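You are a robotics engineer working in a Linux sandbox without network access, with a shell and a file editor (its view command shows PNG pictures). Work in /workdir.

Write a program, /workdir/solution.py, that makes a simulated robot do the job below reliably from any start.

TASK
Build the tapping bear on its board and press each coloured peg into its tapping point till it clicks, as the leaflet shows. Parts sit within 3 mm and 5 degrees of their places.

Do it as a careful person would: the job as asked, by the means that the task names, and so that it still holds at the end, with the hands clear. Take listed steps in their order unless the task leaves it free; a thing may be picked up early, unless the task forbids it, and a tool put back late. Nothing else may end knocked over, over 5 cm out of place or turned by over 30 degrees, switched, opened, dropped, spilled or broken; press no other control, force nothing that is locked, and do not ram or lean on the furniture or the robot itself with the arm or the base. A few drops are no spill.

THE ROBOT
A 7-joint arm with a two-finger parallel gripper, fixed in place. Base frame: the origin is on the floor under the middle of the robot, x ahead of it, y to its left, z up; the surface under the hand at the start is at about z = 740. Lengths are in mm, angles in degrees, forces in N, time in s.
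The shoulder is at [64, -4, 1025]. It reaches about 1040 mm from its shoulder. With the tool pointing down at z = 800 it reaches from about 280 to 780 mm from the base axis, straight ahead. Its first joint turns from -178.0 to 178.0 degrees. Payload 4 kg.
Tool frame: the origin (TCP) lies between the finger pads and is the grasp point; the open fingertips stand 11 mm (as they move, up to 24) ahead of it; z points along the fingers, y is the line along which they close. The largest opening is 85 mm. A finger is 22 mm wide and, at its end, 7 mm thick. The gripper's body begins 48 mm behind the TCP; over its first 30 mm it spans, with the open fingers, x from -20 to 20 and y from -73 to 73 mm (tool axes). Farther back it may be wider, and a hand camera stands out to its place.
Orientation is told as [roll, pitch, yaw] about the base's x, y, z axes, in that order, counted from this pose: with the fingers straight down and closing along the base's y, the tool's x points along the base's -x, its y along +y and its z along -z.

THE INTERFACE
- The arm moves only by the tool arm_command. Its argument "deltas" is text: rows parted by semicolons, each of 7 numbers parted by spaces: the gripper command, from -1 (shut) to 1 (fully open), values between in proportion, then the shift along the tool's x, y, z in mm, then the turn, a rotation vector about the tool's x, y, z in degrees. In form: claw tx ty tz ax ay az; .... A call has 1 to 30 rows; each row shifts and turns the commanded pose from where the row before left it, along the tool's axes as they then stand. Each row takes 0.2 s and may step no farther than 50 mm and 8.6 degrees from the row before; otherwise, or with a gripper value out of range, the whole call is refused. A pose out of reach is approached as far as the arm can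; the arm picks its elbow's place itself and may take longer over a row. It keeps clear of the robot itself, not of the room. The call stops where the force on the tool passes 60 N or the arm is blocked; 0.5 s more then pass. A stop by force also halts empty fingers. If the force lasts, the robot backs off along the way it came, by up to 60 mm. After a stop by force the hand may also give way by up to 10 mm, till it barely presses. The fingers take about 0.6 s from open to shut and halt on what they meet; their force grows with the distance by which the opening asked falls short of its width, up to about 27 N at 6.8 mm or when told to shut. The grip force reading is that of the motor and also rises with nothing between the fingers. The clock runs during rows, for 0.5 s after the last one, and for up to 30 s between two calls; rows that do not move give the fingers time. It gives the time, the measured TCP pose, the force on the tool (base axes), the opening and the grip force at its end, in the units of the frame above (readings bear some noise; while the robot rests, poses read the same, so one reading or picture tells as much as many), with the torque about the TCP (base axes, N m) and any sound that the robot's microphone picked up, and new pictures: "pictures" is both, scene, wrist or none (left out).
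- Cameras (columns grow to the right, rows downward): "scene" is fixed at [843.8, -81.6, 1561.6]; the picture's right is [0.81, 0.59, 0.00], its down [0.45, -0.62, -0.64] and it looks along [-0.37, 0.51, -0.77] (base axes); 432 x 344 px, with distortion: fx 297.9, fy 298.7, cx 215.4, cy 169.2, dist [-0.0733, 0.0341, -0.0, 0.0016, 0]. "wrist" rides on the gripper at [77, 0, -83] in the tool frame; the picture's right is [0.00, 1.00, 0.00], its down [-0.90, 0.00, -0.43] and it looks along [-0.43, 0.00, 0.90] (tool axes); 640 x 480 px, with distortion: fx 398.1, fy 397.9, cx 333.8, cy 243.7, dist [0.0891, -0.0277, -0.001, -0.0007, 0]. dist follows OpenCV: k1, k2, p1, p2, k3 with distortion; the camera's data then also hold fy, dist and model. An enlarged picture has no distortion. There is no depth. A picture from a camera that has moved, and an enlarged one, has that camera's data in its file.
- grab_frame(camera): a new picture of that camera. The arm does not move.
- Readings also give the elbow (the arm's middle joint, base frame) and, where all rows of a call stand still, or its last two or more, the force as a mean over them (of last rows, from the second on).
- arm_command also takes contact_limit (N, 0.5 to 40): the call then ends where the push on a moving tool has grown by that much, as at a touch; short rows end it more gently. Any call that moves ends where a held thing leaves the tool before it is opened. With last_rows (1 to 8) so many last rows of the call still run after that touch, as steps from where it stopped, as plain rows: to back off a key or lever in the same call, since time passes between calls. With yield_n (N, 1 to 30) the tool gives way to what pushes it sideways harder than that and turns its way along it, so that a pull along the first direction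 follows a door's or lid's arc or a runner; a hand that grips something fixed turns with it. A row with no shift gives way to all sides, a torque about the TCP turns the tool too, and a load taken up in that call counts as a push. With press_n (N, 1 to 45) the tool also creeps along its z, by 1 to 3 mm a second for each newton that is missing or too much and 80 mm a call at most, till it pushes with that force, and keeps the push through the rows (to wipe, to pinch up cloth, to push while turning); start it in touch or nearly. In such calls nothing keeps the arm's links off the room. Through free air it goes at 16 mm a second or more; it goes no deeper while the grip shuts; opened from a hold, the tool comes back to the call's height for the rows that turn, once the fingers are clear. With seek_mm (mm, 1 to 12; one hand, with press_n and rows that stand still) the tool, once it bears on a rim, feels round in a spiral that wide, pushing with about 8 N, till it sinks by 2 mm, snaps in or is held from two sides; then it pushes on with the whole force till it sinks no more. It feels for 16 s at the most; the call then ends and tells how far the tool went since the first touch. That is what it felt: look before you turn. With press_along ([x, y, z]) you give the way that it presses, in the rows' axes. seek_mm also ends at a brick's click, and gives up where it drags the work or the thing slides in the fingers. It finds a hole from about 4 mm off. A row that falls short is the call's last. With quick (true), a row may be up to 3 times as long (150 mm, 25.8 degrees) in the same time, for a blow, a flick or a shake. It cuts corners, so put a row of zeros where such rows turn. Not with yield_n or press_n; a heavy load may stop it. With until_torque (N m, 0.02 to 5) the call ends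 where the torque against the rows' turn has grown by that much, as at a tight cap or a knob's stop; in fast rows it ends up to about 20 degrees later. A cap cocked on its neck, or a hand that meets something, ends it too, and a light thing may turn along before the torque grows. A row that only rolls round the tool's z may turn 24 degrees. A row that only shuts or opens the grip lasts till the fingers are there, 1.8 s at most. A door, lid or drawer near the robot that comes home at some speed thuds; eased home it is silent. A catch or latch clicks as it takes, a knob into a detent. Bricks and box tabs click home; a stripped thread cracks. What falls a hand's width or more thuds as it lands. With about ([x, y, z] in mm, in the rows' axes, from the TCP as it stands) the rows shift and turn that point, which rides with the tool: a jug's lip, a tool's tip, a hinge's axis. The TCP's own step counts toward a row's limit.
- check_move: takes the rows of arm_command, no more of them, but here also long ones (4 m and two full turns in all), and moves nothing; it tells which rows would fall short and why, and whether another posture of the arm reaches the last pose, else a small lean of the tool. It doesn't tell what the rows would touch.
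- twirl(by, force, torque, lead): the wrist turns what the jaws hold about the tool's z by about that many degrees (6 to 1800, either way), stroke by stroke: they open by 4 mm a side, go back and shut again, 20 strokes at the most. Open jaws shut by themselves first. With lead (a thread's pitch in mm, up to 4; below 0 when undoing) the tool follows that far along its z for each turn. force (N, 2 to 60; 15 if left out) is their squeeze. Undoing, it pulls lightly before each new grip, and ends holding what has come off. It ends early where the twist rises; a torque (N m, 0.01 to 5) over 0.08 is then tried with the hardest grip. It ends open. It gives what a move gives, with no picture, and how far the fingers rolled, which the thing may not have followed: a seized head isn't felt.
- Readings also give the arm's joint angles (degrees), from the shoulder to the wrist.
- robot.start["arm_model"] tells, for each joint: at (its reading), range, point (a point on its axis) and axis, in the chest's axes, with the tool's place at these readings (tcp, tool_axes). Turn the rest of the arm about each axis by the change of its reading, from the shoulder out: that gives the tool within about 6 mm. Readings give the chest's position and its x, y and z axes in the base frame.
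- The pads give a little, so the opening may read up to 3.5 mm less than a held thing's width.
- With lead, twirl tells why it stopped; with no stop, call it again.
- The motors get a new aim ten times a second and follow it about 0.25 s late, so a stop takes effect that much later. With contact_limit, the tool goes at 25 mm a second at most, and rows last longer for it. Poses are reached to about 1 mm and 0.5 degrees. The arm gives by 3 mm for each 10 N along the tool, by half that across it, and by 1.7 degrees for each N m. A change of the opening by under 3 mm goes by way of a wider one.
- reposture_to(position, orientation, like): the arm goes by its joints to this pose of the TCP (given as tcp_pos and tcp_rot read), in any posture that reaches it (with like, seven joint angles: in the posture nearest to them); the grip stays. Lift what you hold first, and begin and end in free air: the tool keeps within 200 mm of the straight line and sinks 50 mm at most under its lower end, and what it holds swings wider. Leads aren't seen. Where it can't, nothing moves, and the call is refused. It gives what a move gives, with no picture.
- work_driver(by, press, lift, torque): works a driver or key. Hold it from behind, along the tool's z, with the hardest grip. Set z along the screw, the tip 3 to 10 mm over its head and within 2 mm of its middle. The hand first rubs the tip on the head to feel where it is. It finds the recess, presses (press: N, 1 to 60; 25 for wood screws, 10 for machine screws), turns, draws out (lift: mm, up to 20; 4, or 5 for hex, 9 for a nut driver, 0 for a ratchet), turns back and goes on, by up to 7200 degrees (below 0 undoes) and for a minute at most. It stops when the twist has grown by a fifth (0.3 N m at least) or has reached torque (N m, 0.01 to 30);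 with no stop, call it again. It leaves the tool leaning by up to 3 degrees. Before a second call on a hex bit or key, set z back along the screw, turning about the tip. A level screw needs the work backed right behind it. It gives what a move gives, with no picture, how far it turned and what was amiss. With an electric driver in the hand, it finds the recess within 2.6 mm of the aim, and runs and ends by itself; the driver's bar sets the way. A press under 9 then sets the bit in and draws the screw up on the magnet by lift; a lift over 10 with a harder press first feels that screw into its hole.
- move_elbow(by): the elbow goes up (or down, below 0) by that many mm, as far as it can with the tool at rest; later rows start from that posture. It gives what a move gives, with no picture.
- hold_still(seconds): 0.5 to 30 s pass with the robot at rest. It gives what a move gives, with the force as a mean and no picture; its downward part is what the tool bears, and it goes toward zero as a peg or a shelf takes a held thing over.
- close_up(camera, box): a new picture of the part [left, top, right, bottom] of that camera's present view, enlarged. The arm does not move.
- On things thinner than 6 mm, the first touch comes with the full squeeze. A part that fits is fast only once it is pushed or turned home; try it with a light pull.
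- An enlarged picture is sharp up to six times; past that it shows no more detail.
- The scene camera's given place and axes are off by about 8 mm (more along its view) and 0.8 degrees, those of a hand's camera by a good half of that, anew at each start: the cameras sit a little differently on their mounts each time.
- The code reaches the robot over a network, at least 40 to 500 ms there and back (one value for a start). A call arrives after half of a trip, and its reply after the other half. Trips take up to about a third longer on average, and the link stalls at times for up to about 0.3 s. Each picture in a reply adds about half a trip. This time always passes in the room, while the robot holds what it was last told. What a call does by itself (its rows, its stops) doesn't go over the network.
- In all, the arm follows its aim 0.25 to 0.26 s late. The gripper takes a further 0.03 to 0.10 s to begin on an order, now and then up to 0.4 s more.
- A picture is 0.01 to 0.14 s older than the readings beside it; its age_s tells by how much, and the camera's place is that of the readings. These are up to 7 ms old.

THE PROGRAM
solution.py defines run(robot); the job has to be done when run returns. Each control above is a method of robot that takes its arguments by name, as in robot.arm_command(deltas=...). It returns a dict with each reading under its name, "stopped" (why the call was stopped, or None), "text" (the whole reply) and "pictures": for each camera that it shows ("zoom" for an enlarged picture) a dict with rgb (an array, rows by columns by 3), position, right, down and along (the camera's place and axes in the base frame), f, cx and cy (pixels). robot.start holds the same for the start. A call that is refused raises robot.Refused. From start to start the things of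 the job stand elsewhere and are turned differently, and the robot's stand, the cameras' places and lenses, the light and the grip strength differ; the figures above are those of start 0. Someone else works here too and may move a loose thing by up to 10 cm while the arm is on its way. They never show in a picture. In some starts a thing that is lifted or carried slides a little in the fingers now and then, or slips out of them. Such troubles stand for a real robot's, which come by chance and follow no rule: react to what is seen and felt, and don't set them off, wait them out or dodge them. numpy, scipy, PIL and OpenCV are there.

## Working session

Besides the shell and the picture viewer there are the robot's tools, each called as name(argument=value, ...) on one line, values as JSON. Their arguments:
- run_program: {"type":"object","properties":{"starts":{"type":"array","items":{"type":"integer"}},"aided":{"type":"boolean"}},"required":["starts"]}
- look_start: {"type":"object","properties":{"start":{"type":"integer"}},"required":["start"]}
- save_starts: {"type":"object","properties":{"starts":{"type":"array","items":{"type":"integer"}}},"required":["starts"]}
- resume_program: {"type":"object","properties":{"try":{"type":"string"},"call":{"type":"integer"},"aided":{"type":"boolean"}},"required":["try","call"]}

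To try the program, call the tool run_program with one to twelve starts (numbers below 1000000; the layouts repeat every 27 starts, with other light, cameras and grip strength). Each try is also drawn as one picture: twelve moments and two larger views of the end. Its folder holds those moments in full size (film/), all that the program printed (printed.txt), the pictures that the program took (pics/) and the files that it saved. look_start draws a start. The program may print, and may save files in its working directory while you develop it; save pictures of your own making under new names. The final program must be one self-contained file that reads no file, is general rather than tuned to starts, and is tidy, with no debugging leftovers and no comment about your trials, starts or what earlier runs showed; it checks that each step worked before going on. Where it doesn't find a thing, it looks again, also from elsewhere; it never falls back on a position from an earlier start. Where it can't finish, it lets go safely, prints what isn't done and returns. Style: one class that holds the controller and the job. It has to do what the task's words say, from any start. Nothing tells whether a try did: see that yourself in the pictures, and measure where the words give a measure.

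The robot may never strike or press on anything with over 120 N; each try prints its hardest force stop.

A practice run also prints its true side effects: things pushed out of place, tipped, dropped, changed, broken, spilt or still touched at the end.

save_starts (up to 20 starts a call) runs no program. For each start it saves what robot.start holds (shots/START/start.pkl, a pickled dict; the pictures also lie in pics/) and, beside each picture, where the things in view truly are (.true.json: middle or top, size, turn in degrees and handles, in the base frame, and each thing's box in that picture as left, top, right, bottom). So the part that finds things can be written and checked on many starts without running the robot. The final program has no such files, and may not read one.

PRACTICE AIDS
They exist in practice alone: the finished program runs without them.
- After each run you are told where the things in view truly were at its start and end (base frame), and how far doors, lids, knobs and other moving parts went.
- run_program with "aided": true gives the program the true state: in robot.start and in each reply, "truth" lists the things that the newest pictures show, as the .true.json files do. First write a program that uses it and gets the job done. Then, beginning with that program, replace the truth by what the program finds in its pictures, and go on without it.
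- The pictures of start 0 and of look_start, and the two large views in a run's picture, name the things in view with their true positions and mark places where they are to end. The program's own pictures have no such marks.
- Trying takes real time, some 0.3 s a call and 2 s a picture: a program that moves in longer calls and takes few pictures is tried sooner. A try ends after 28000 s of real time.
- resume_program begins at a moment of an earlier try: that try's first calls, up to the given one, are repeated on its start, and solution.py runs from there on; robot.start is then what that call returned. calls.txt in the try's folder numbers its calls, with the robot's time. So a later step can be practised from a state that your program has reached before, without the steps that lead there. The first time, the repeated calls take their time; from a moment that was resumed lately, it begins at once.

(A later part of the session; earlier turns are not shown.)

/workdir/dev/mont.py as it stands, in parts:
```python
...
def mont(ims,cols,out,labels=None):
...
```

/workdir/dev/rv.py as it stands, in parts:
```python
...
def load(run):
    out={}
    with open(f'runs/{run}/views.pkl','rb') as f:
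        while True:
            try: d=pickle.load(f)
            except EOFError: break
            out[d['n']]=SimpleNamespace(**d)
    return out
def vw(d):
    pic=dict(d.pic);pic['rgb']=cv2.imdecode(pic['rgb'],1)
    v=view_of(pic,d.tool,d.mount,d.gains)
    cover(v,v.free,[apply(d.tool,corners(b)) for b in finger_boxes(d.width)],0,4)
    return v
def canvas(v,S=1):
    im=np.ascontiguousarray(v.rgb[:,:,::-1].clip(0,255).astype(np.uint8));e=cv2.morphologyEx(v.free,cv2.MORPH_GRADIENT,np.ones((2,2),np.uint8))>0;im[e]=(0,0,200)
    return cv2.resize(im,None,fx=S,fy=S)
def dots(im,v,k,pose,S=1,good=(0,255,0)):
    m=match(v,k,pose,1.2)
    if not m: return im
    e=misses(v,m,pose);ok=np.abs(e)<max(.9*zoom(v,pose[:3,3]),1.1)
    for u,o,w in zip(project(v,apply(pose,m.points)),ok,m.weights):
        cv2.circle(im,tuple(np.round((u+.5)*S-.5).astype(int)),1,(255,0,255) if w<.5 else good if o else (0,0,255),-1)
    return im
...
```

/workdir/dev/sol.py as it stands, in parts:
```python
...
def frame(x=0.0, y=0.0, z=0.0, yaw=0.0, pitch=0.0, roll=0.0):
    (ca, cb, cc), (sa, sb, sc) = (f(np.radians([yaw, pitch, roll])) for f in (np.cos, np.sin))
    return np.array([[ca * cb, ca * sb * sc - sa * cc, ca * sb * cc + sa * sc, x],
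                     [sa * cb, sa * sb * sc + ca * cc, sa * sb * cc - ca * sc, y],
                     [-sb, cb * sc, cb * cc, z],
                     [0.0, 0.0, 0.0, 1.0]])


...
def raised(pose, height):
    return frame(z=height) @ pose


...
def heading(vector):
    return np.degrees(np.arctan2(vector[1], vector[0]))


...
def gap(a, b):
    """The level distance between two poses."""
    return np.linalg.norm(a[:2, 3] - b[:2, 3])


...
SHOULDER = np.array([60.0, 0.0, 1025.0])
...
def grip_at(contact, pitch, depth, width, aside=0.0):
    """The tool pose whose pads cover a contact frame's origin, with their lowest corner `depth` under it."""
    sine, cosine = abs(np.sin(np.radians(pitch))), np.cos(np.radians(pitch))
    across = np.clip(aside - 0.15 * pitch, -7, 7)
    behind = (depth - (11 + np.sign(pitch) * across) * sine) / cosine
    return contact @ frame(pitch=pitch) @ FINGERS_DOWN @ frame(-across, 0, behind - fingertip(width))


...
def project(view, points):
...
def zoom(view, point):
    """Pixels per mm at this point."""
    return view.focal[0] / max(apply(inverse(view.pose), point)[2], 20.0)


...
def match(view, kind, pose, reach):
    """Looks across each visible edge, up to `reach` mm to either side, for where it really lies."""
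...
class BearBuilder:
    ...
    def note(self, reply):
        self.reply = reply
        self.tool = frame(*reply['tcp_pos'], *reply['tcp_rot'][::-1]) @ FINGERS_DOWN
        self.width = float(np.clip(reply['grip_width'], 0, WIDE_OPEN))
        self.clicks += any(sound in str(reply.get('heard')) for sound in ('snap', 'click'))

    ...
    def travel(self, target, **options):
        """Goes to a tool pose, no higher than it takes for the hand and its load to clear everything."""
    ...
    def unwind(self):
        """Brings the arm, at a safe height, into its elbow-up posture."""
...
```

run_program(starts=[0,9,12,14,20])

```text
start 0: the program ran to its end; ended at 662 s after 264 calls; force stops 0; side effects: none; picture: runs/012_start0/film.png
truly, at the start (base frame, mm): bear board middle [476.0, 464.0, 754.0], turned -41.0 degrees; bear body middle [788.0, 384.0, 754.0], turned -30.0 degrees; bear head middle [343.0, 730.0, 754.0], turned 158.0 degrees; bear arm middle [608.0, 299.0, 748.0], turned -26.0 degrees; bear arm middle [291.0, 578.0, 748.0], turned 138.0 degrees; bear leg middle [228.0, 519.0, 748.0], turned -128.0 degrees; bear leg middle [157.0, 625.0, 748.0], turned 91.0 degrees; red peg middle [650.0, 147.0, 755.0], turned -94.0 degrees; orange peg middle [641.0, 104.0, 755.0], turned -52.0 degrees; yellow peg middle [696.0, 257.0, 755.0], turned 5.0 degrees; green peg middle [491.0, 200.0, 755.0], turned 43.0 degrees; blue peg middle [665.0, 227.0, 755.0], turned -42.0 degrees; purple peg middle [514.0, 174.0, 755.0], turned 163.0 degrees; pink peg middle [635.0, 63.0, 755.0], turned -44.0 degrees; white peg middle [705.0, 148.0, 755.0], turned 161.0 degrees; peg block middle [569.0, 209.0, 748.0], turned -45.0 degrees
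truly, at the end (base frame, mm): bear board middle [467.0, 457.0, 754.0], turned -42.0 degrees; bear body middle [430.0, 414.0, 768.0], turned -42.0 degrees; bear head middle [518.0, 512.0, 768.0], turned -42.0 degrees; bear arm middle [516.0, 373.0, 762.0], turned -67.0 degrees; bear arm middle [379.0, 497.0, 762.0], turned 163.0 degrees; bear leg middle [449.0, 317.0, 762.0], turned -77.0 degrees; bear leg middle [331.0, 425.0, 762.0], turned 172.0 degrees; red peg middle [546.0, 544.0, 775.0], turned -66.0 degrees; orange peg middle [540.0, 512.0, 776.0], turned -33.0 degrees; yellow peg middle [556.0, 474.0, 775.0], turned 53.0 degrees; green peg middle [473.0, 525.0, 775.0], turned 46.0 degrees; blue peg middle [499.0, 492.0, 787.0], turned -12.0 degrees; purple peg middle [480.0, 470.0, 775.0], turned -162.0 degrees; pink peg middle [445.0, 461.0, 775.0], turned 3.0 degrees; white peg middle [464.0, 390.0, 775.0], turned 134.0 degrees; leaflet middle [645.0, 775.0, 873.0], turned -35.0 degrees
body: it does not lie in its place
body: the place is not where it was
The bear is built and all its pegs are home.

start 9: the program ran to its end; ended at 494 s after 209 calls; force stops 0; side effects: none; picture: runs/012_start9/film.png
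truly, at the start (base frame, mm): bear board middle [481.0, 467.0, 754.0], turned -45.0 degrees; bear body middle [724.0, 351.0, 754.0], turned -47.0 degrees; bear head middle [375.0, 727.0, 754.0], turned -56.0 degrees; bear arm middle [606.0, 302.0, 748.0], turned -17.0 degrees; bear arm middle [258.0, 655.0, 748.0], turned -56.0 degrees; bear leg middle [243.0, 539.0, 748.0], turned -114.0 degrees; bear leg middle [157.0, 616.0, 748.0], turned -123.0 degrees; red peg middle [653.0, 220.0, 755.0], turned -35.0 degrees; orange peg middle [719.0, 109.0, 755.0], turned 169.0 degrees; yellow peg middle [653.0, 156.0, 755.0], turned 143.0 degrees; green peg middle [807.0, 505.0, 755.0], turned -147.0 degrees; blue peg middle [750.0, 226.0, 755.0], turned 106.0 degrees; purple peg middle [717.0, 203.0, 755.0], turned 84.0 degrees; pink peg middle [331.0, 342.0, 755.0], turned 148.0 degrees; white peg middle [610.0, 103.0, 755.0], turned -128.0 degrees; peg block middle [569.0, 209.0, 748.0], turned -45.0 degrees
truly, at the end (base frame, mm): bear board middle [481.0, 468.0, 754.0], turned -45.0 degrees; bear body middle [441.0, 428.0, 768.0], turned -45.0 degrees; bear head middle [534.0, 520.0, 768.0], turned -45.0 degrees; bear arm middle [524.0, 381.0, 762.0], turned -70.0 degrees; bear arm middle [395.0, 512.0, 762.0], turned 160.0 degrees; bear leg middle [455.0, 330.0, 762.0], turned -80.0 degrees; bear leg middle [343.0, 444.0, 762.0], turned 169.0 degrees; red peg middle [564.0, 550.0, 775.0], turned -4.0 degrees; orange peg middle [556.0, 518.0, 775.0], turned -162.0 degrees; yellow peg middle [570.0, 480.0, 775.0], turned -157.0 degrees; green peg middle [490.0, 535.0, 775.0], turned -101.0 degrees; blue peg middle [515.0, 501.0, 787.0], turned 135.0 degrees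; purple peg middle [493.0, 480.0, 775.0], turned 111.0 degrees; pink peg middle [458.0, 473.0, 775.0], turned 147.0 degrees; white peg middle [474.0, 401.0, 775.0], turned -158.0 degrees; peg block middle [569.0, 209.0, 748.0], turned -45.0 degrees
The bear is built and all its pegs are home.

start 12: the program ran to its end; ended at 431 s after 186 calls; force stops 0; side effects: peg eye under is still touched; picture: runs/012_start12/film.png
truly, at the start (base frame, mm): bear board middle [416.0, 413.0, 754.0], turned -43.0 degrees; bear body middle [626.0, 289.0, 754.0], turned -36.0 degrees; bear head middle [373.0, 746.0, 754.0], turned 74.0 degrees; bear arm middle [516.0, 223.0, 748.0], turned 129.0 degrees; bear arm middle [244.0, 557.0, 748.0], turned 136.0 degrees; bear leg middle [156.0, 450.0, 748.0], turned -138.0 degrees; bear leg middle [71.0, 567.0, 748.0], turned 146.0 degrees; red peg middle [578.0, 147.0, 755.0], turned -62.0 degrees; orange peg middle [447.0, 114.0, 755.0], turned -106.0 degrees; yellow peg middle [585.0, 44.0, 755.0], turned 9.0 degrees; green peg middle [556.0, 56.0, 747.0], turned 54.0 degrees; blue peg middle [643.0, 145.0, 755.0], turned -52.0 degrees; purple peg middle [316.0, 242.0, 755.0], turned 72.0 degrees; pink peg middle [551.0, 3.0, 755.0], turned 100.0 degrees; white peg middle [416.0, 155.0, 755.0], turned -71.0 degrees; peg block middle [499.0, 138.0, 748.0], turned -45.0 degrees
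truly, at the end (base frame, mm): bear board middle [416.0, 413.0, 754.0], turned -43.0 degrees; bear body middle [378.0, 372.0, 768.0], turned -43.0 degrees; bear head middle [468.0, 467.0, 768.0], turned -43.0 degrees; bear arm middle [463.0, 329.0, 762.0], turned -68.0 degrees; bear arm middle [328.0, 455.0, 762.0], turned 162.0 degrees; bear leg middle [395.0, 275.0, 762.0], turned -77.0 degrees; bear leg middle [279.0, 384.0, 762.0], turned 171.0 degrees; red peg middle [497.0, 499.0, 775.0], turned -30.0 degrees; orange peg middle [490.0, 466.0, 775.0], turned -74.0 degrees; yellow peg middle [506.0, 429.0, 775.0], turned 11.0 degrees; green peg middle [638.0, 80.0, 978.0], turned -65.0 degrees; blue peg middle [643.0, 145.0, 755.0], turned -52.0 degrees; purple peg middle [316.0, 242.0, 755.0], turned 72.0 degrees; pink peg middle [551.0, 3.0, 755.0], turned 100.0 degrees; white peg middle [416.0, 155.0, 755.0], turned -71.0 degrees; blue plug middle [763.0, 129.0, 746.0], turned -45.0 degrees
green: the green has shifted in the fingers
green: there is nowhere to go with the green
green: there is nowhere to go with the green
green: there is nowhere to go with the green
green: there is nowhere to go with the green
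green: there is nowhere to go with the green
green: there is nowhere to go with the green
green: there is nowhere to go with the green
green: there is nowhere to go with the green
green: there is nowhere to go with the green
green: there is nowhere to go with the green
green: there is nowhere to go with the green
green: there is nowhere to go with the green
letting go: there is nowhere to go with the green
letting go: there is nowhere to go with the green
letting go: there is nowhere to go with the green
letting go: there is nowhere to go with the green
letting go: there is nowhere to go with the green
letting go: there is nowhere to go with the green
letting go: there is nowhere to go with the green
letting go: there is nowhere to go with the green
letting go: there is nowhere to go with the green
letting go: there is nowhere to go with the green
letting go: there is nowhere to go with the green
letting go: there is nowhere to go with the green
letting go: there is nowhere to go with the green
letting go: there is nowhere to go with the green
Not done: green peg, purple peg, blue peg, pink peg, white peg

start 14: the program ran to its end; ended at 526 s after 225 calls; force stops 0; side effects: peg eyebrow is still touched; picture: runs/012_start14/film.png
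truly, at the start (base frame, mm): bear board middle [495.0, 398.0, 754.0], turned -42.0 degrees; bear body middle [719.0, 301.0, 754.0], turned -36.0 degrees; bear head middle [367.0, 641.0, 754.0], turned -61.0 degrees; bear arm middle [654.0, 206.0, 748.0], turned -40.0 degrees; bear arm middle [287.0, 531.0, 748.0], turned 135.0 degrees; bear leg middle [259.0, 443.0, 748.0], turned -136.0 degrees; bear leg middle [203.0, 501.0, 748.0], turned -143.0 degrees; red peg middle [552.0, 74.0, 755.0], turned -126.0 degrees; orange peg middle [616.0, 185.0, 747.0], turned -45.0 degrees; yellow peg middle [589.0, 20.0, 755.0], turned -5.0 degrees; green peg middle [741.0, 108.0, 755.0], turned -55.0 degrees; blue peg middle [748.0, 190.0, 755.0], turned 2.0 degrees; purple peg middle [573.0, 225.0, 755.0], turned 122.0 degrees; pink peg middle [445.0, 179.0, 755.0], turned -135.0 degrees; white peg middle [718.0, 67.0, 755.0], turned -80.0 degrees; peg block middle [569.0, 138.0, 748.0], turned -45.0 degrees
truly, at the end (base frame, mm): bear board middle [495.0, 398.0, 754.0], turned -42.0 degrees; bear body middle [457.0, 356.0, 768.0], turned -43.0 degrees; bear head middle [545.0, 453.0, 768.0], turned -42.0 degrees; bear arm middle [543.0, 313.0, 762.0], turned -68.0 degrees; bear arm middle [407.0, 438.0, 762.0], turned 162.0 degrees; bear leg middle [476.0, 259.0, 762.0], turned -77.0 degrees; bear leg middle [358.0, 367.0, 762.0], turned 171.0 degrees; red peg middle [574.0, 484.0, 775.0], turned -123.0 degrees; orange peg middle [209.0, 572.0, 974.0], turned -12.0 degrees; yellow peg middle [589.0, 20.0, 755.0], turned -5.0 degrees; green peg middle [741.0, 108.0, 755.0], turned -55.0 degrees; blue peg middle [748.0, 190.0, 755.0], turned 2.0 degrees; purple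 peg middle [573.0, 225.0, 755.0], turned 122.0 degrees; pink peg middle [445.0, 179.0, 755.0], turned -135.0 degrees; white peg middle [718.0, 67.0, 755.0], turned -80.0 degrees
arm: it slipped out of the fingers
leg: it slipped out of the fingers
orange: there is nowhere to go with the orange
orange: there is nowhere to go with the orange
orange: there is nowhere to go with the orange
orange: there is nowhere to go with the orange
orange: there is nowhere to go with the orange
orange: there is nowhere to go with the orange
orange: there is nowhere to go with the orange
orange: there is nowhere to go with the orange
orange: there is nowhere to go with the orange
letting go: there is nowhere to go with the orange
letting go: there is nowhere to go with the orange
letting go: there is nowhere to go with the orange
letting go: there is nowhere to go with the orange
letting go: there is nowhere to go with the orange
letting go: there is nowhere to go with the orange
letting go: there is nowhere to go with the orange
letting go: there is nowhere to go with the orange
letting go: there is nowhere to go with the orange
letting go: there is nowhere to go with the orange
letting go: there is nowhere to go with the orange
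letting go: there is nowhere to go with the orange
letting go: there is nowhere to go with the orange
letting go: there is nowhere to go with the orange
Not done: orange peg, yellow peg, green peg, purple peg, blue peg, pink peg, white peg

start 20: the program ran to its end; ended at 446 s after 182 calls; force stops 1, the hardest at 60 N; side effects: none; picture: runs/012_start20/film.png
truly, at the start (base frame, mm): bear board middle [494.0, 476.0, 754.0], turned -46.0 degrees; bear body middle [744.0, 359.0, 754.0], turned -120.0 degrees; bear head middle [359.0, 713.0, 754.0], turned -56.0 degrees; bear arm middle [631.0, 278.0, 748.0], turned -41.0 degrees; bear arm middle [267.0, 619.0, 748.0], turned 137.0 degrees; bear leg middle [232.0, 530.0, 748.0], turned -139.0 degrees; bear leg middle [173.0, 602.0, 748.0], turned -122.0 degrees; red peg middle [675.0, 211.0, 755.0], turned -69.0 degrees; orange peg middle [453.0, 254.0, 755.0], turned -56.0 degrees; yellow peg middle [509.0, 187.0, 755.0], turned -127.0 degrees; green peg middle [722.0, 147.0, 755.0], turned -95.0 degrees; blue peg middle [601.0, 347.0, 755.0], turned -135.0 degrees; purple peg middle [722.0, 215.0, 755.0], turned -146.0 degrees; pink peg middle [759.0, 230.0, 755.0], turned -89.0 degrees; white peg middle [537.0, 302.0, 747.0], turned -140.0 degrees
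truly, at the end (base frame, mm): bear board middle [494.0, 476.0, 754.0], turned -46.0 degrees; bear body middle [454.0, 437.0, 768.0], turned -46.0 degrees; bear head middle [547.0, 529.0, 768.0], turned -46.0 degrees; bear arm middle [537.0, 390.0, 762.0], turned -71.0 degrees; bear arm middle [408.0, 521.0, 762.0], turned 159.0 degrees; bear leg middle [468.0, 338.0, 762.0], turned -80.0 degrees; bear leg middle [356.0, 453.0, 762.0], turned 169.0 degrees; red peg middle [658.0, 646.0, 752.0], turned -85.0 degrees; orange peg middle [453.0, 254.0, 755.0], turned -56.0 degrees; yellow peg middle [509.0, 187.0, 755.0], turned -127.0 degrees; green peg middle [722.0, 147.0, 755.0], turned -95.0 degrees; blue peg middle [601.0, 347.0, 755.0], turned -135.0 degrees; purple peg middle [722.0, 215.0, 755.0], turned -146.0 degrees; pink peg middle [759.0, 230.0, 755.0], turned -89.0 degrees; white peg middle [537.0, 302.0, 747.0], turned -140.0 degrees; leaflet middle [730.0, 725.0, 873.0], turned -30.0 degrees
red: it did not click
red: it did not click
red: it did not click
red: there is no way to take the red
red: there is no way to take the red
red: there is no way to take the red
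red: there is no way to take the red
red: there is no way to take the red
red: there is no way to take the red
red: there is no way to take the red
red: there is no way to take the red
red: there is no way to take the red
red: there is no way to take the red
red: there is no way to take the red
Not done: red peg, orange peg, yellow peg, green peg, purple peg, blue peg, pink peg, white peg
```

```bash
cd /workdir && cat > dev/lg.py <<'P'
import re,sys
run,pat=sys.argv[1],sys.argv[2];before=int(sys.argv[3]);after=int(sys.argv[4]);nth=int(sys.argv[5]) if len(sys.argv)>5 else 0
L=open(f'runs/{run}/log.txt').read().split('\n')
def short(l):
    l=l.strip()
    l=re.sub(r" q \[[^\]]*\]","",l) if 'Q' not in sys.argv else l
    l=re.sub(r" t=\S+","",l);l=l.replace("{'contact_limit': ","{c").replace(', ',' ').replace('kind=','').replace('pose=','').replace(' yaw ',' y').replace(' lean ',' l');l=re.sub(r' cpu \S+','',l)
    l=re.sub(r"the force on the tool changed.*","TOUCH",l)
    return l[:int(sys.argv[6]) if len(sys.argv)>6 and sys.argv[6].isdigit() else 190]
L=[l for l in L if not re.match(r'\s*> (check_hold|plan|carry|in_place|release|finish)',l)]
i=[k for k,l in enumerate(L) if re.search(pat,l)][nth]
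for l in L[max(i-before,0):i+after+1]: print(short(l))
P
python dev/lg.py 012_start0 "does not lie" 24 3; echo; python dev/lg.py 012_start20 "insert_peg" 14 32
```

```text
# 24 arm 8 {c4.0} [782.4 377.1 790.4] [0.1 24.3 -165.6] F [-0.7 0.4 1.3] w 65.4
# 25 arm 4 {c4.0} [780.8 376.9 779.0] [0.1 24.2 -165.1] F [-0.5 0.4 0.2] w 65.4
# 26 arm 2  [781.1 377.4 780.4] [0.2 23.8 -165.0] F [-0.4 0.3 1.6] w 56.2
# 27 arm 5  [780.5 377.3 803.9] [0.3 23.7 -165.0] F [-0.4 -0.3 -1.3] w 56.2
< check_hold {body [787.8 384.1 763.7 y-30.5 l2.0] share=0.81 support=0.95 merit=0.95}
held [-8.06 -4.86 40.31] [-134.35  -21.75    0.66]
< plan {grip={body tool=[781.0 376.9 780.1 y14.6 l156.0] [-8.1 -4.9 40.3 y47.6 l158.2] width=55.94 cost=3.90} goal=[438.5 420.9 754.0 y-41.1 l0.0] final=True cost=0.61}
> mount_part 0 [438.5 420.9 754.0 y-41.1 l0.0]
> aim [438.5 420.9 754.0 y-41.1 l0.0] 30
# 28 arm 22  [431.7 416.9 825.0] [0.3 21.9 -175.7] F [0.7 -0.1 -1.1] w 56.2
< check_hold {body [438.8 422.1 784.5 y-41.3 l0.1] share=0.81 support=0.91 merit=0.91}
held [-8.14 -4.87 40.3 ] [-134.34  -21.86    0.4 ]
< carry view28
< aim [431.6 415.7 794.5 y4.6 l158.1]
aimed (0.96 0.96 0.21 [ 0.22 -0.11  0.  ])
# 29 arm 4 {c5.0} [432.0 415.3 813.4] [0.4 21.9 -175.7] F [0.4 0.5 -0.5] w 56.2
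# 30 arm 6 {c7.0} [430.7 415.7 805.9] [0.5 21.7 -175.7] F [-1.5 -1.5 0.0] w 56.2   stopped in row 4: TOUCH
> feel_in 10
# 31 arm 3 {'press_n': 10 'seek_mm': 4 'press_along': [-0.3697467572738293 -0.0081081083681874 0.9290971930127535]} [422.0 408.9 792.4] [0.1 23.0 -176.6] F [7.8 -0.3 7.9] w 56.2 ['the tool w
# 32 arm 1  [420.4 409.1 792.8] [0.2 22.7 -176.9] F [7.4 1.4 2.4] w 56.2
# 33 arm 2  [420.3 409.1 792.7] [0.1 22.6 -176.9] F [-0.2 -0.6 0.5] w 63.9
# 34 arm 7  [414.7 409.0 834.4] [0.6 21.9 -176.8] F [0.3 -0.5 1.0] w 63.9
# 35 arm 2  [420.9 408.7 837.4] [0.0 22.7 -177.0] F [-0.2 0.1 0.4] w 63.9
< in_place False
! mount_part RuntimeError('it does not lie in its place')
! advance RuntimeError('it does not lie in its place')
> back_off
# 36 arm 2  [420.9 408.8 850.2] [0.0 22.7 -177.0] F [-0.8 0.3 -0.3] w 63.9

# 95 arm 11  [596.4 221.9 851.7] [0.2 14.9 -157.5] F [-1.1 -0.4 0.4] w 85.0
# 96 arm 5  [664.0 165.9 843.3] [-0.5 20.0 -164.6] F [-0.2 -0.9 -0.4] w 85.0
< locate {red [674.7 210.6 760.0 y0.0 l0.0] share=1.00 support=0.95 score=0.85 merit=0.83}
< plan {grip={red tool=[671.5 209.8 783.4 y15.0 l164.0] [-3.2 0.0 23.4 y-180.0 l164.0] width=14.80 cost=1.14} goal=[578.3 558.9 780.0 y-135.6 l0.0] final=True cost=1.35}
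> pick {red [674.7 210.6 760.0 y0.0 l0.0] share=1.00 support=0.95 score=0.85 merit=0.83} {red tool=[671.5 209.8 783.4 y15.0 l164.0] [-3.2 0.0 23.4 y-180.0 l164.0] width=14.80 cost=1.14}
# 97 arm 4  [671.3 210.6 827.5] [0.2 16.2 -165.1] F [0.0 0.9 -0.3] w 23.6
= refind {red [674.6 210.6 760.0 y0.0 l0.0] share=1.00 support=0.84}
# 98 arm 9 {c4.0} [670.9 209.5 792.2] [0.2 16.2 -165.2] F [0.6 -0.1 0.4] w 23.6
# 99 arm 3 {c4.0} [671.4 210.1 783.2] [-0.1 15.5 -164.7] F [-0.4 0.2 0.7] w 23.6
# 100 arm 2  [671.5 210.2 783.4] [-0.1 15.5 -164.7] F [-0.5 -0.3 0.5] w 14.8
# 101 arm 5  [671.0 209.5 808.8] [-0.1 15.5 -164.7] F [1.0 0.0 0.1] w 14.8
< check_hold {red [673.8 210.1 785.7 y-165.0 l0.9] share=0.41 support=1.00 merit=1.00}
held [-3.42  0.19 23.01] [  0.3  -16.36  -0.1 ]
< plan {grip={red tool=[671.5 209.8 783.4 y15.0 l164.0] [-3.4 0.2 23.0 y-179.7 l163.6] width=14.80 cost=1.14} goal=[578.3 558.9 780.0 y-135.6 l0.0] final=True cost=0.16}
> insert_peg 6 [578.3 558.9 780.0 y-135.6 l0.0]
> aim [578.3 558.9 780.0 y-135.6 l0.0] 27
# 102 arm 23  [575.7 557.1 830.4] [-0.1 16.5 -135.4] F [0.3 -0.6 -0.2] w 14.8
< check_hold {red [578.1 559.4 807.4 y-135.7 l0.9] share=0.39 support=0.92 merit=0.92}
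held [-3.33  0.07 23.03] [  0.3  -15.56  -0.1 ]
< carry view102
< aim [575.4 555.5 803.1 y44.8 l164.4]
aimed (0.90 0.72 0.15 [-0.73 -1.33  0.  ])
# 103 arm 4 {c4.0} [576.3 554.7 817.6] [-0.3 15.5 -135.5] F [0.2 -0.2 0.2] w 14.8
# 104 arm 4 {c5.0} [576.9 556.9 807.6] [0.2 15.7 -134.8] F [0.1 0.3 -0.1] w 14.8   stopped in row 4: TOUCH
# 105 arm 5 {c16.0} [580.0 559.9 803.5] [0.2 16.6 -134.8] F [-0.2 -2.4 16.0] w 14.8
# 106 arm 1  [580.0 559.8 803.5] [0.1 16.7 -134.8] F [0.3 1.3 8.7] w 14.8
# 107 arm 1  [579.4 559.4 803.9] [0.2 16.6 -134.8] F [0.8 1.4 6.6] w 14.8
# 108 arm 1  [579.2 559.3 804.0] [0.2 16.5 -134.8] F [2.4 1.9 4.3] w 14.8
# 109 arm 1  [579.0 559.2 804.1] [0.2 16.3 -134.8] F [2.1 1.6 3.3] w 14.8
# 110 arm 2  [579.0 559.2 804.1] [0.2 16.4 -134.8] F [0.0 -0.7 0.1] w 22.8
# 111 arm 7  [577.1 557.0 844.4] [0.1 15.9 -134.8] F [1.0 0.5 0.3] w 22.8
# 112 arm 2  [579.1 559.3 848.3] [0.2 16.3 -134.8] F [-0.3 0.0 0.3] w 22.8
> press_home 6
# 113 arm 3  [573.7 555.4 838.7] [0.1 15.9 -135.3] F [0.2 -0.2 0.6] w 0.0
# 114 arm 4 {c4.0} [573.1 554.2 825.5] [0.2 15.9 -135.8] F [0.3 -0.6 0.0] w 0.0
# 115 arm 8 {c18.0} [575.7 556.7 817.8] [0.1 17.1 -135.8] F [-1.6 -1.9 3.3] w 0.0   stopped in row 8: TOUCH
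# 116 arm 8 {c35.0} [579.7 560.3 815.6] [0.0 18.8 -135.8] F [-5.5 -5.9 29.0] w 0.0
# 117 arm 1  [579.2 560.0 816.0] [0.1 18.5 -135.8] F [-3.3 -2.1 20.7] w 0.0
# 118 arm 1  [578.8 559.0 816.7] [0.0 18.1 -135.8] F [-2.6 -2.6 14.5] w 0.0
# 119 arm 1  [578.0 558.6 817.1] [0.0 17.8 -135.8] F [-2.6 -1.3 10.3] w 0.0
# 120 arm 1  [577.2 558.1 817.2] [0.1 17.6 -135.8] F [-1.7 -1.0 8.0] w 0.0
# 121 arm 4  [577.1 556.1 857.0] [0.1 17.1 -135.8] F [-0.1 0.4 -0.1] w 0.0
# 122 arm 2  [577.5 558.1 861.5] [0.2 17.6 -135.8] F [-0.2 -0.3 -0.7] w 0.0
! press_home RuntimeError('it did not click')
! insert_peg RuntimeError('it did not click')
! advance RuntimeError('it did not click')
> back_off
```

```bash
cd /workdir && python dev/lg.py 012_start20 "# 122 " 0 75 0 150 | grep -v "arm 1  " | cut -c1-150; grep "# 31 " runs/012_start0/log.txt | cut -c250-700
```

```text
# 122 arm 2  [577.5 558.1 861.5] [0.2 17.6 -135.8] F [-0.2 -0.3 -0.7] w 0.0
! press_home RuntimeError('it did not click')
! insert_peg RuntimeError('it did not click')
! advance RuntimeError('it did not click')
> back_off
> advance 6
# 124 arm 6  [634.2 452.5 881.9] [-0.1 24.9 -142.0] F [0.7 -0.7 0.2] w 85.5
# 125 arm 8  [475.2 613.5 881.8] [0.1 25.2 -123.8] F [0.7 -0.6 0.1] w 85.5
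= stands_at True
< in_place True
> press_home 6
# 126 arm 6  [572.7 555.8 838.1] [0.0 15.8 -135.5] F [0.0 -0.1 0.9] w 0.1
# 127 arm 4 {c4.0} [574.4 554.4 824.8] [0.0 15.8 -135.5] F [0.0 -0.3 -0.6] w 0.1
# 128 arm 8 {c18.0} [577.1 558.6 818.4] [0.0 17.1 -135.5] F [-1.0 -1.7 3.0] w 0.1   stopped in row 8: TOUCH
# 129 arm 7 {c35.0} [581.9 563.3 816.1] [0.0 19.0 -135.5] F [-2.7 -4.4 29.1] w 0.1
# 134 arm 4  [577.8 559.4 857.8] [0.0 17.1 -135.5] F [-0.2 0.5 1.3] w 0.1
# 135 arm 2  [579.2 560.5 863.1] [0.1 17.6 -135.5] F [0.6 0.0 0.3] w 0.1
! press_home RuntimeError('it did not click')
! advance RuntimeError('it did not click')
> back_off
> advance 6
# 137 arm 5  [473.6 617.3 884.2] [-0.2 25.2 -124.2] F [0.5 0.5 -0.2] w 85.2
# 138 arm 8  [637.8 450.5 879.9] [0.0 24.8 -141.4] F [0.4 -0.2 -0.2] w 85.2
= stands_at True
< in_place True
> press_home 6
# 139 arm 6  [572.9 555.8 836.9] [0.0 15.8 -135.8] F [0.3 -1.1 0.3] w 0.1
# 140 arm 4 {c4.0} [574.3 554.0 826.6] [0.1 16.4 -135.7] F [0.9 1.1 0.0] w 0.1
# 141 arm 7 {c18.0} [576.6 557.9 817.7] [-0.1 17.9 -135.7] F [-1.7 -1.7 1.9] w 0.1   stopped in row 7: TOUCH
# 142 arm 7 {c35.0} [577.7 559.7 796.0] [0.0 18.3 -135.7] F [-0.3 -0.9 3.3] w 0.1 ['stops so far: 1 the hardest at 60 N' 'stopped in row 7: the force 
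# 143 arm 4  [577.2 559.6 840.8] [0.0 18.3 -135.7] F [0.7 -0.8 -0.4] w 0.1 ['stops so far: 1 the hardest at 60 N']
! press_home RuntimeError('it did not click')
! advance RuntimeError('it did not click')
> back_off
> advance 6
# 145 arm 6  [475.6 616.4 882.8] [-0.2 25.2 -124.2] F [-0.7 -0.5 -0.4] w 85.1 ['stops so far: 1 the hardest at 60 N']
# 146 arm 8  [633.1 452.9 882.1] [0.2 24.8 -141.5] F [1.2 0.3 -0.4] w 85.1 ['stops so far: 1 the hardest at 60 N']
= stands_at False
< in_place False
> locate 6
# 147 arm 4  [587.3 504.7 842.1] [0.1 25.1 -136.4] F [-0.1 0.4 -0.5] w 85.1 ['stops so far: 1 the hardest at 60 N']
# 148 arm 5  [527.9 566.2 841.9] [-0.1 25.1 -129.4] F [-0.6 0.9 0.0] w 85.1 ['stops so far: 1 the hardest at 60 N']
# 149 arm 6  [612.6 656.6 838.2] [-0.1 34.6 -130.4] F [0.7 -0.7 0.9] w 85.1 ['stops so far: 1 the hardest at 60 N']
# 150 arm 5  [667.9 587.8 839.5] [0.1 30.3 -135.4] F [0.8 0.8 -0.5] w 85.1 ['stops so far: 1 the hardest at 60 N']
< locate {red [654.4 641.7 747.4 y-116.0 l90.0] share=1.00 support=0.62 score=0.86 merit=0.73}
! plan RuntimeError('there is no way to take the red')
! advance RuntimeError('there is no way to take the red')
> back_off
> advance 6
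> locate 6
# 152 arm 3  [674.5 598.9 838.4] [0.0 34.8 -135.8] F [-0.2 1.0 0.0] w 85.1 ['stops so far: 1 the hardest at 60 N']
# 153 arm 5  [615.1 662.5 837.4] [-0.1 35.3 -130.2] F [-0.4 0.2 -0.1] w 85.1 ['stops so far: 1 the hardest at 60 N']
< locate {red [654.2 641.4 747.4 y-115.6 l90.0] share=1.00 support=0.59 score=0.85 merit=0.71}
! plan RuntimeError('there is no way to take the red')
! advance RuntimeError('there is no way to take the red')
> back_off
# 154 arm 2  [614.2 663.0 849.3] [-0.1 35.3 -130.2] F [-0.6 0.0 0.2] w 85.1 ['stops so far: 1 the hardest at 60 N']
> advance 6
> locate 6
# 155 arm 3  [613.3 661.0 838.5] [-0.1 34.9 -129.8] F [0.2 1.4 0.9] w 85.1 ['stops so far: 1 the hardest at 60 N']
# 156 arm 5  [674.2 598.7 840.3] [0.0 35.0 -135.5] F [-0.6 0.4 0.2] w 85.1 ['stops so far: 1 the hardest at 60 N']
< locate {red [654.3 641.3 747.4 y-115.9 l90.0] share=1.00 support=0.56 score=0.84 merit=0.70}
! plan RuntimeError('there is no way to take the red')
! advance RuntimeError('there is no way to take the red')
> back_off
> advance 6
> locate 6
 since the first touch: [-9.0, -6.6, -2.4]']  
```

```bash
cd /workdir && cat > dev/crop.py <<'P'
from rv import *
# crop.py RUN x y z halfmm n1 n2 ... : enlarged crops round a world point (or 'held')
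V=load(sys.argv[1]);ims=[]
held=sys.argv[2]=='held'
a=sys.argv[3:] if held else sys.argv[5:]
half=float(a[0]);ns=[int(x) for x in a[1:] if x!='dots']
for n in ns:
    d=V[n];v=vw(d);p=(d.tool@d.held.pose)[:3,3] if held else np.array([float(x) for x in sys.argv[2:5]])
    u=project(v,p);h=half*zoom(v,p);S=160/h
    im=canvas(v,S)
    if 'dots' in a:
        if d.held: dots(im,v,d.held.kind,d.tool@d.held.pose,S,good=(255,255,0))
        for t in d.loose: dots(im,v,t.kind,t.pose,S)
    ims.append(cv2.getRectSubPix(im,(320,320),tuple((u*S).tolist())))
mont(ims,min(len(ims),4),'dev/m1.png',ns)
P
python dev/crop.py 012_start20 578 558 778 35 102 124 125 137 138 145 146 150; grep "# 31 " runs/012_start0/log.txt | cut -c200-400
```

```text
.2 q [76, 45, 27, 102, 0, 23, -56] ['the tool went since the first touch: [-9.0, -6.6, -2.4]']  
```

View /workdir/dev/m1.png

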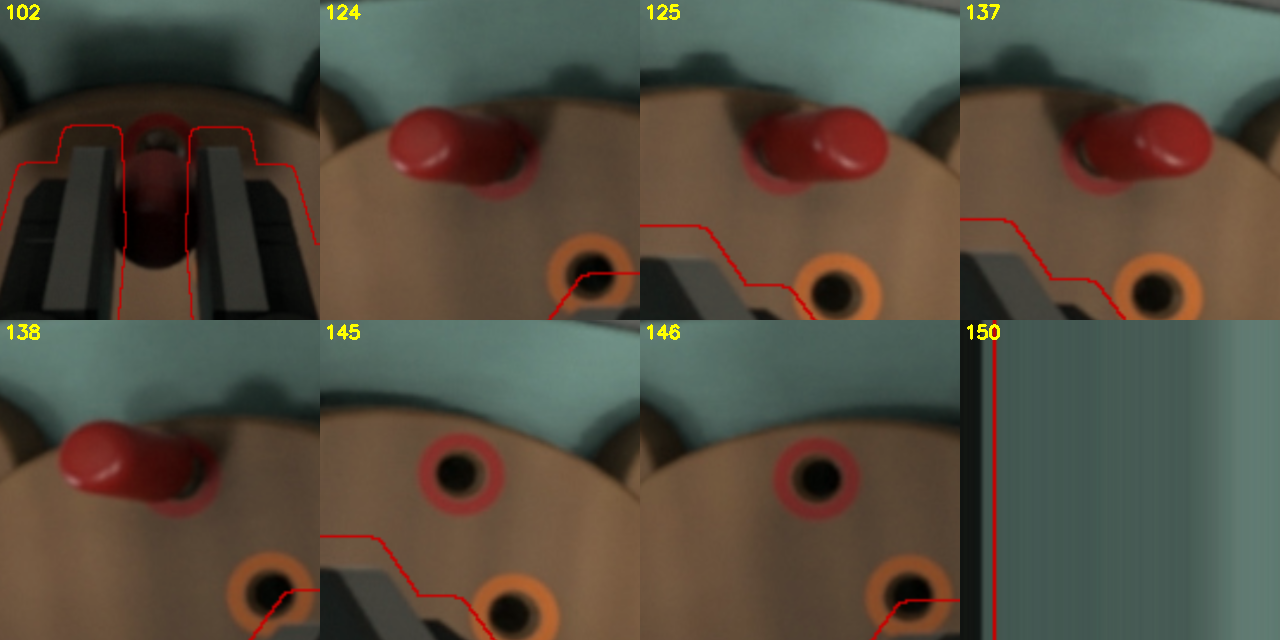

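```bash
cd /workdir && cat dev/sol.py > solution.py && cat >> solution.py <<'P'
np.set_printoptions(precision=1, suppress=True, linewidth=200)
def run(robot):
    b=BearBuilder(robot);b.unwind();b.board=frame(494,476,740,-46);b.opening=0.0
    out=open('log.txt','w')
    for (x,y,pitch) in ((110,-120+0,0),(0,140,16)):
        P=b.board@frame(x*0,y,14)
        az=heading(P[:3,3]-SHOULDER);R=frame(yaw=az)[:3,:3]
        tool=grip_at(frame(*P[:3,3],az+180),pitch,0,0.0)
        b.travel(raised(tool,60))
        cmd=[b.tool.copy()]
        def go(d,tag,n=1,**k):
            dl=cmd[0][:3,:3].T@R@np.array(d,float)/n
            cmd[0]=frame(*(R@np.array(d,float)))@cmd[0]
            b.note(robot.arm_command(deltas=';'.join([f'-1 {dl[0]:.3f} {dl[1]:.3f} {dl[2]:.3f} 0 0 0']*n+['-1 0 0 0 0 0 0']),pictures='none',**k))
            e=R.T@(b.tool-cmd[0])[:3,3];rot=np.degrees(R.T@cv2.Rodrigues(b.tool[:3,:3]@cmd[0][:3,:3].T)[0].ravel())
            print(tag,d,'err',e,'rot',rot,'F',R.T@np.array(b.reply['force']),'h %.1f'%(b.tool[2,3]-tool[2,3]),'S' if b.reply['stopped'] else '',file=out)
        print('r',gap(tool,frame(*SHOULDER)),file=out)
        go([0,0,0],'still')
        for _ in range(4): go([0,0,-10],'down',2,contact_limit=8)
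        for _ in range(3): go([0.5,0,0],'rad')
        for _ in range(3): go([-0.5,0,0],'rad')
        for _ in range(2): go([0,0.5,0],'tan')
        for _ in range(2): go([0,-0.5,0],'tan')
        go([0,0,-16],'down',3)
        for _ in range(8): go([0,0,-2.5],'press')
        for _ in range(4): go([0,0,5],'up')
        go([0,0,30],'up',3)
P

```

```text
(no output)
```

run_program(starts=[20])

```text
start 20: the program ran to its end; ended at 80 s after 62 calls; force stops 0; side effects: none; picture: runs/013_start20/film.png
truly, at the start (base frame, mm): bear board middle [494.0, 476.0, 754.0], turned -46.0 degrees; bear body middle [744.0, 359.0, 754.0], turned -120.0 degrees; bear head middle [359.0, 713.0, 754.0], turned -56.0 degrees; bear arm middle [631.0, 278.0, 748.0], turned -41.0 degrees; bear arm middle [267.0, 619.0, 748.0], turned 137.0 degrees; bear leg middle [232.0, 530.0, 748.0], turned -139.0 degrees; bear leg middle [173.0, 602.0, 748.0], turned -122.0 degrees; red peg middle [675.0, 211.0, 755.0], turned -69.0 degrees; orange peg middle [453.0, 254.0, 755.0], turned -56.0 degrees; yellow peg middle [509.0, 187.0, 755.0], turned -127.0 degrees; green peg middle [722.0, 147.0, 755.0], turned -95.0 degrees; blue peg middle [601.0, 347.0, 755.0], turned -135.0 degrees; purple peg middle [722.0, 215.0, 755.0], turned -146.0 degrees; pink peg middle [759.0, 230.0, 755.0], turned -89.0 degrees; white peg middle [537.0, 302.0, 747.0], turned -140.0 degrees
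truly, at the end (base frame, mm): bear board middle [494.0, 476.0, 754.0], turned -46.0 degrees; bear body middle [744.0, 359.0, 754.0], turned -120.0 degrees; bear head middle [359.0, 713.0, 754.0], turned -56.0 degrees; bear arm middle [631.0, 278.0, 748.0], turned -41.0 degrees; bear arm middle [267.0, 619.0, 748.0], turned 137.0 degrees; bear leg middle [232.0, 530.0, 748.0], turned -139.0 degrees; bear leg middle [173.0, 602.0, 748.0], turned -122.0 degrees; red peg middle [675.0, 211.0, 755.0], turned -69.0 degrees; orange peg middle [453.0, 254.0, 755.0], turned -56.0 degrees; yellow peg middle [509.0, 187.0, 755.0], turned -127.0 degrees; green peg middle [722.0, 147.0, 755.0], turned -95.0 degrees; blue peg middle [601.0, 347.0, 755.0], turned -135.0 degrees; purple peg middle [722.0, 215.0, 755.0], turned -146.0 degrees; pink peg middle [759.0, 230.0, 755.0], turned -89.0 degrees; white peg middle [537.0, 302.0, 747.0], turned -140.0 degrees; leaflet middle [730.0, 725.0, 873.0], turned -30.0 degrees
```

```bash
cd /workdir && cat $(ls -d runs/*start20 | tail -1)/log.txt | tr -s ' '
```

```text
r 524.4499920445135
still [0, 0, 0] err [-0.1 0.1 0.2] rot [ 0. -0. 0.1] F [ 0.2 -0.5 0. ] h 60.0 
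down [0, 0, -10] err [0.4 0. 0.2] rot [ 0. -0. 0.1] F [-0.7 -0.1 -0.2] h 50.0 
down [0, 0, -10] err [ 0.7 0.1 -0.1] rot [ 0. -0. 0.1] F [ 0.1 -0.3 -1.4] h 39.7 
down [0, 0, -10] err [ 0.9 -0.1 -1.1] rot [ 0. -0. 0.1] F [-0.3 0. 0.4] h 28.7 
down [0, 0, -10] err [-0.3 -1.2 0. ] rot [ 0. -0. 0.1] F [ 0.2 -0.8 0.3] h 19.8 
rad [0.5, 0, 0] err [ 0.4 -0.5 -0.3] rot [ 0. -0. 0.1] F [-0.1 -0.1 0. ] h 19.5 
rad [0.5, 0, 0] err [-0.1 -0.5 -0.3] rot [ 0. -0. 0.1] F [ 0.7 -0.7 0.5] h 19.5 
rad [0.5, 0, 0] err [-0.6 -0.5 -0.3] rot [ 0. -0. 0.1] F [-0.7 0. -0.1] h 19.5 
rad [-0.5, 0, 0] err [-0.1 -0.5 -0.3] rot [ 0. -0. 0.1] F [-0.7 -0.4 -1.3] h 19.5 
rad [-0.5, 0, 0] err [ 0.4 -0.5 -0.3] rot [ 0. -0. 0.1] F [-0.3 -0.6 0.6] h 19.5 
rad [-0.5, 0, 0] err [-0.1 -0.2 -0.2] rot [ 0. -0. 0.1] F [ 0.1 -0.3 -0.1] h 19.6 
tan [0, 0.5, 0] err [ 0.3 0.2 -0.2] rot [ 0. -0. 0.1] F [-0. -0.1 0. ] h 19.6 
tan [0, 0.5, 0] err [ 0.3 -0.3 -0.2] rot [ 0. -0. 0.1] F [ 0.2 -0.1 -0.1] h 19.6 
tan [0, -0.5, 0] err [ 0. -0.9 -0.1] rot [ 0. -0. 0.1] F [-0.2 0.2 -0.8] h 19.7 
tan [0, -0.5, 0] err [-0.2 -0.4 -1.1] rot [ 0. -0. 0.1] F [-0.4 -0.2 -0.9] h 18.7 
down [0, 0, -16] err [ 1. -0.3 9.8] rot [-0.1 -0.4 0.1] F [-6.3 0.3 17.7] h 13.6 
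press [0, 0, -2.5] err [ 0.9 -0.3 12.3] rot [-0.1 -0.7 -0. ] F [-6.2 -0.4 20.7] h 13.6 
press [0, 0, -2.5] err [ 0.8 -0.3 14.7] rot [-0.1 -0.8 -0. ] F [-8. -0.3 26.3] h 13.5 
press [0, 0, -2.5] err [ 0.8 -0.3 17.2] rot [-0.1 -0.9 -0. ] F [-10.5 0.5 30.2] h 13.5 
press [0, 0, -2.5] err [ 0.8 -0.3 19.7] rot [-0.1 -1. -0. ] F [-11.9 0. 33.5] h 13.5 
press [0, 0, -2.5] err [ 0.8 -0.3 22.1] rot [-0.1 -1.1 -0. ] F [-14.3 -0.6 38.8] h 13.4 
press [0, 0, -2.5] err [ 0.7 -0.3 24.6] rot [-0.1 -1.2 -0. ] F [-15.8 -0.8 42.7] h 13.4 
press [0, 0, -2.5] err [ 0.6 -0.3 27.1] rot [-0.1 -1.3 -0. ] F [-17.1 -0.9 47.9] h 13.4 
press [0, 0, -2.5] err [ 0.6 -0.3 29.5] rot [-0.1 -1.4 -0. ] F [-19.2 -0.4 52. ] h 13.3 
up [0, 0, 5] err [ 0.7 -0.3 24.6] rot [-0. -1.2 0. ] F [-15.2 1.8 42.2] h 13.4 
up [0, 0, 5] err [ 0.8 -0.3 19.7] rot [-0. -0.9 0. ] F [-13.6 0.9 36.2] h 13.5 
up [0, 0, 5] err [ 1. -0.3 14.8] rot [-0.1 -0.7 -0. ] F [-9.8 -0.7 27.7] h 13.6 
up [0, 0, 5] err [ 1. -0.3 9.8] rot [-0.1 -0.6 -0. ] F [-4.3 -0.2 17.8] h 13.6 
up [0, 0, 30] err [ 0.3 -0.8 0.1] rot [ 0. -0. 0.1] F [-0.4 0.9 -0.4] h 33.9 
r 778.9217788870778
still [0, 0, 0] err [-0.1 0.1 0.2] rot [0. 0. 0.] F [ 0.2 0.2 -0.2] h 60.7 
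down [0, 0, -10] err [-0.6 -1. -0.3] rot [0. 0. 0.] F [-0.3 0. -0.4] h 50.2 
down [0, 0, -10] err [-0.3 -1.1 -0.6] rot [-0. 0.1 -0. ] F [-0.1 0.6 0.9] h 39.9 
down [0, 0, -10] err [-0.2 -1.1 -0.6] rot [0. 0. 0.] F [-0.1 -0.2 0.3] h 29.9 
down [0, 0, -10] err [-0.2 -0.2 -0.6] rot [0. 0. 0.] F [-0.8 -0.3 -1.2] h 19.9 
rad [0.5, 0, 0] err [ 0.2 -0.3 -0.8] rot [0. 0. 0.] F [-0.2 -0.8 -0.9] h 19.7 
rad [0.5, 0, 0] err [-0.2 -0.2 -0.5] rot [0. 0. 0.] F [ 0.1 0.2 -0.2] h 20.0 
rad [0.5, 0, 0] err [ 0.2 -1. 0.2] rot [0. 0. 0.] F [-0.6 0.1 0.3] h 20.7 
rad [-0.5, 0, 0] err [ 0.6 -0.8 0.1] rot [0. 0. 0.] F [0.3 0.4 0.3] h 20.6 
rad [-0.5, 0, 0] err [ 0.2 -0.9 0.2] rot [0. 0. 0.] F [ 0.3 -0.3 0.5] h 20.7 
rad [-0.5, 0, 0] err [-0.6 -1.7 0.4] rot [0. 0. 0.] F [-0.6 0. 0.1] h 20.9 
tan [0, 0.5, 0] err [-0.4 -0.9 0.3] rot [0. 0. 0.] F [ 0.9 0.2 -0.6] h 20.8 
tan [0, 0.5, 0] err [-0. -0.4 0.6] rot [0. 0. 0.] F [ 0.4 -0.1 -0.3] h 21.1 
tan [0, -0.5, 0] err [ 0.4 -1.1 -0.3] rot [0. 0. 0.] F [ 0.4 0.5 -0.8] h 20.2 
tan [0, -0.5, 0] err [ 0.5 -0.5 -0.1] rot [0. 0. 0.] F [ 0.5 -0.5 0.3] h 20.4 
down [0, 0, -16] err [ 0.3 -0.9 -0.6] rot [0. 0. 0.] F [-0.2 -1. -0.2] h 3.9 
press [0, 0, -2.5] err [ 0.2 -0.8 -0.1] rot [0. 0. 0.] F [ 0.2 -0.2 0.3] h 1.9 
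press [0, 0, -2.5] err [ 0.5 -0.7 0.3] rot [0. 0. 0.] F [-1. -0.2 1.7] h -0.2 
press [0, 0, -2.5] err [ 0.5 -0.7 2.8] rot [0. 0. 0.] F [-1.4 0.3 3.7] h -0.2 
press [0, 0, -2.5] err [ 0.5 -0.7 5.3] rot [0. 0. 0.] F [-2.6 -0.4 7.3] h -0.2 
press [0, 0, -2.5] err [ 0.5 -0.7 7.7] rot [ 0. -0.1 0. ] F [-4.4 0. 10.2] h -0.3 
press [0, 0, -2.5] err [ 0.5 -0.7 10.2] rot [ 0. -0.1 0. ] F [-6. -0.5 12. ] h -0.3 
press [0, 0, -2.5] err [ 0.5 -0.7 12.7] rot [ 0. -0.1 0. ] F [-8.1 -0.9 15.7] h -0.3 
press [0, 0, -2.5] err [ 0.5 -0.7 15.2] rot [ 0. -0.1 0. ] F [-9.9 -0.4 18.3] h -0.3 
up [0, 0, 5] err [ 0.5 -0.7 10.2] rot [ 0. -0.3 0. ] F [-5.5 -0.7 12.4] h -0.3 
up [0, 0, 5] err [ 0.5 -0.7 5.3] rot [ 0. -0.2 0. ] F [-2.1 -0.4 6.6] h -0.2 
up [0, 0, 5] err [-0. -0.6 0.3] rot [ 0. -0.1 0. ] F [ 1.5 -0.9 2.4] h -0.2 
up [0, 0, 5] err [-1.2 -0.3 -0.7] rot [-0. 0.1 -0. ] F [ 0.5 -0.7 -0.4] h 3.8 
up [0, 0, 30] err [-0.3 -0.3 -0.4] rot [0. 0. 0.] F [-0.2 1.4 -0.1] h 34.1 
```

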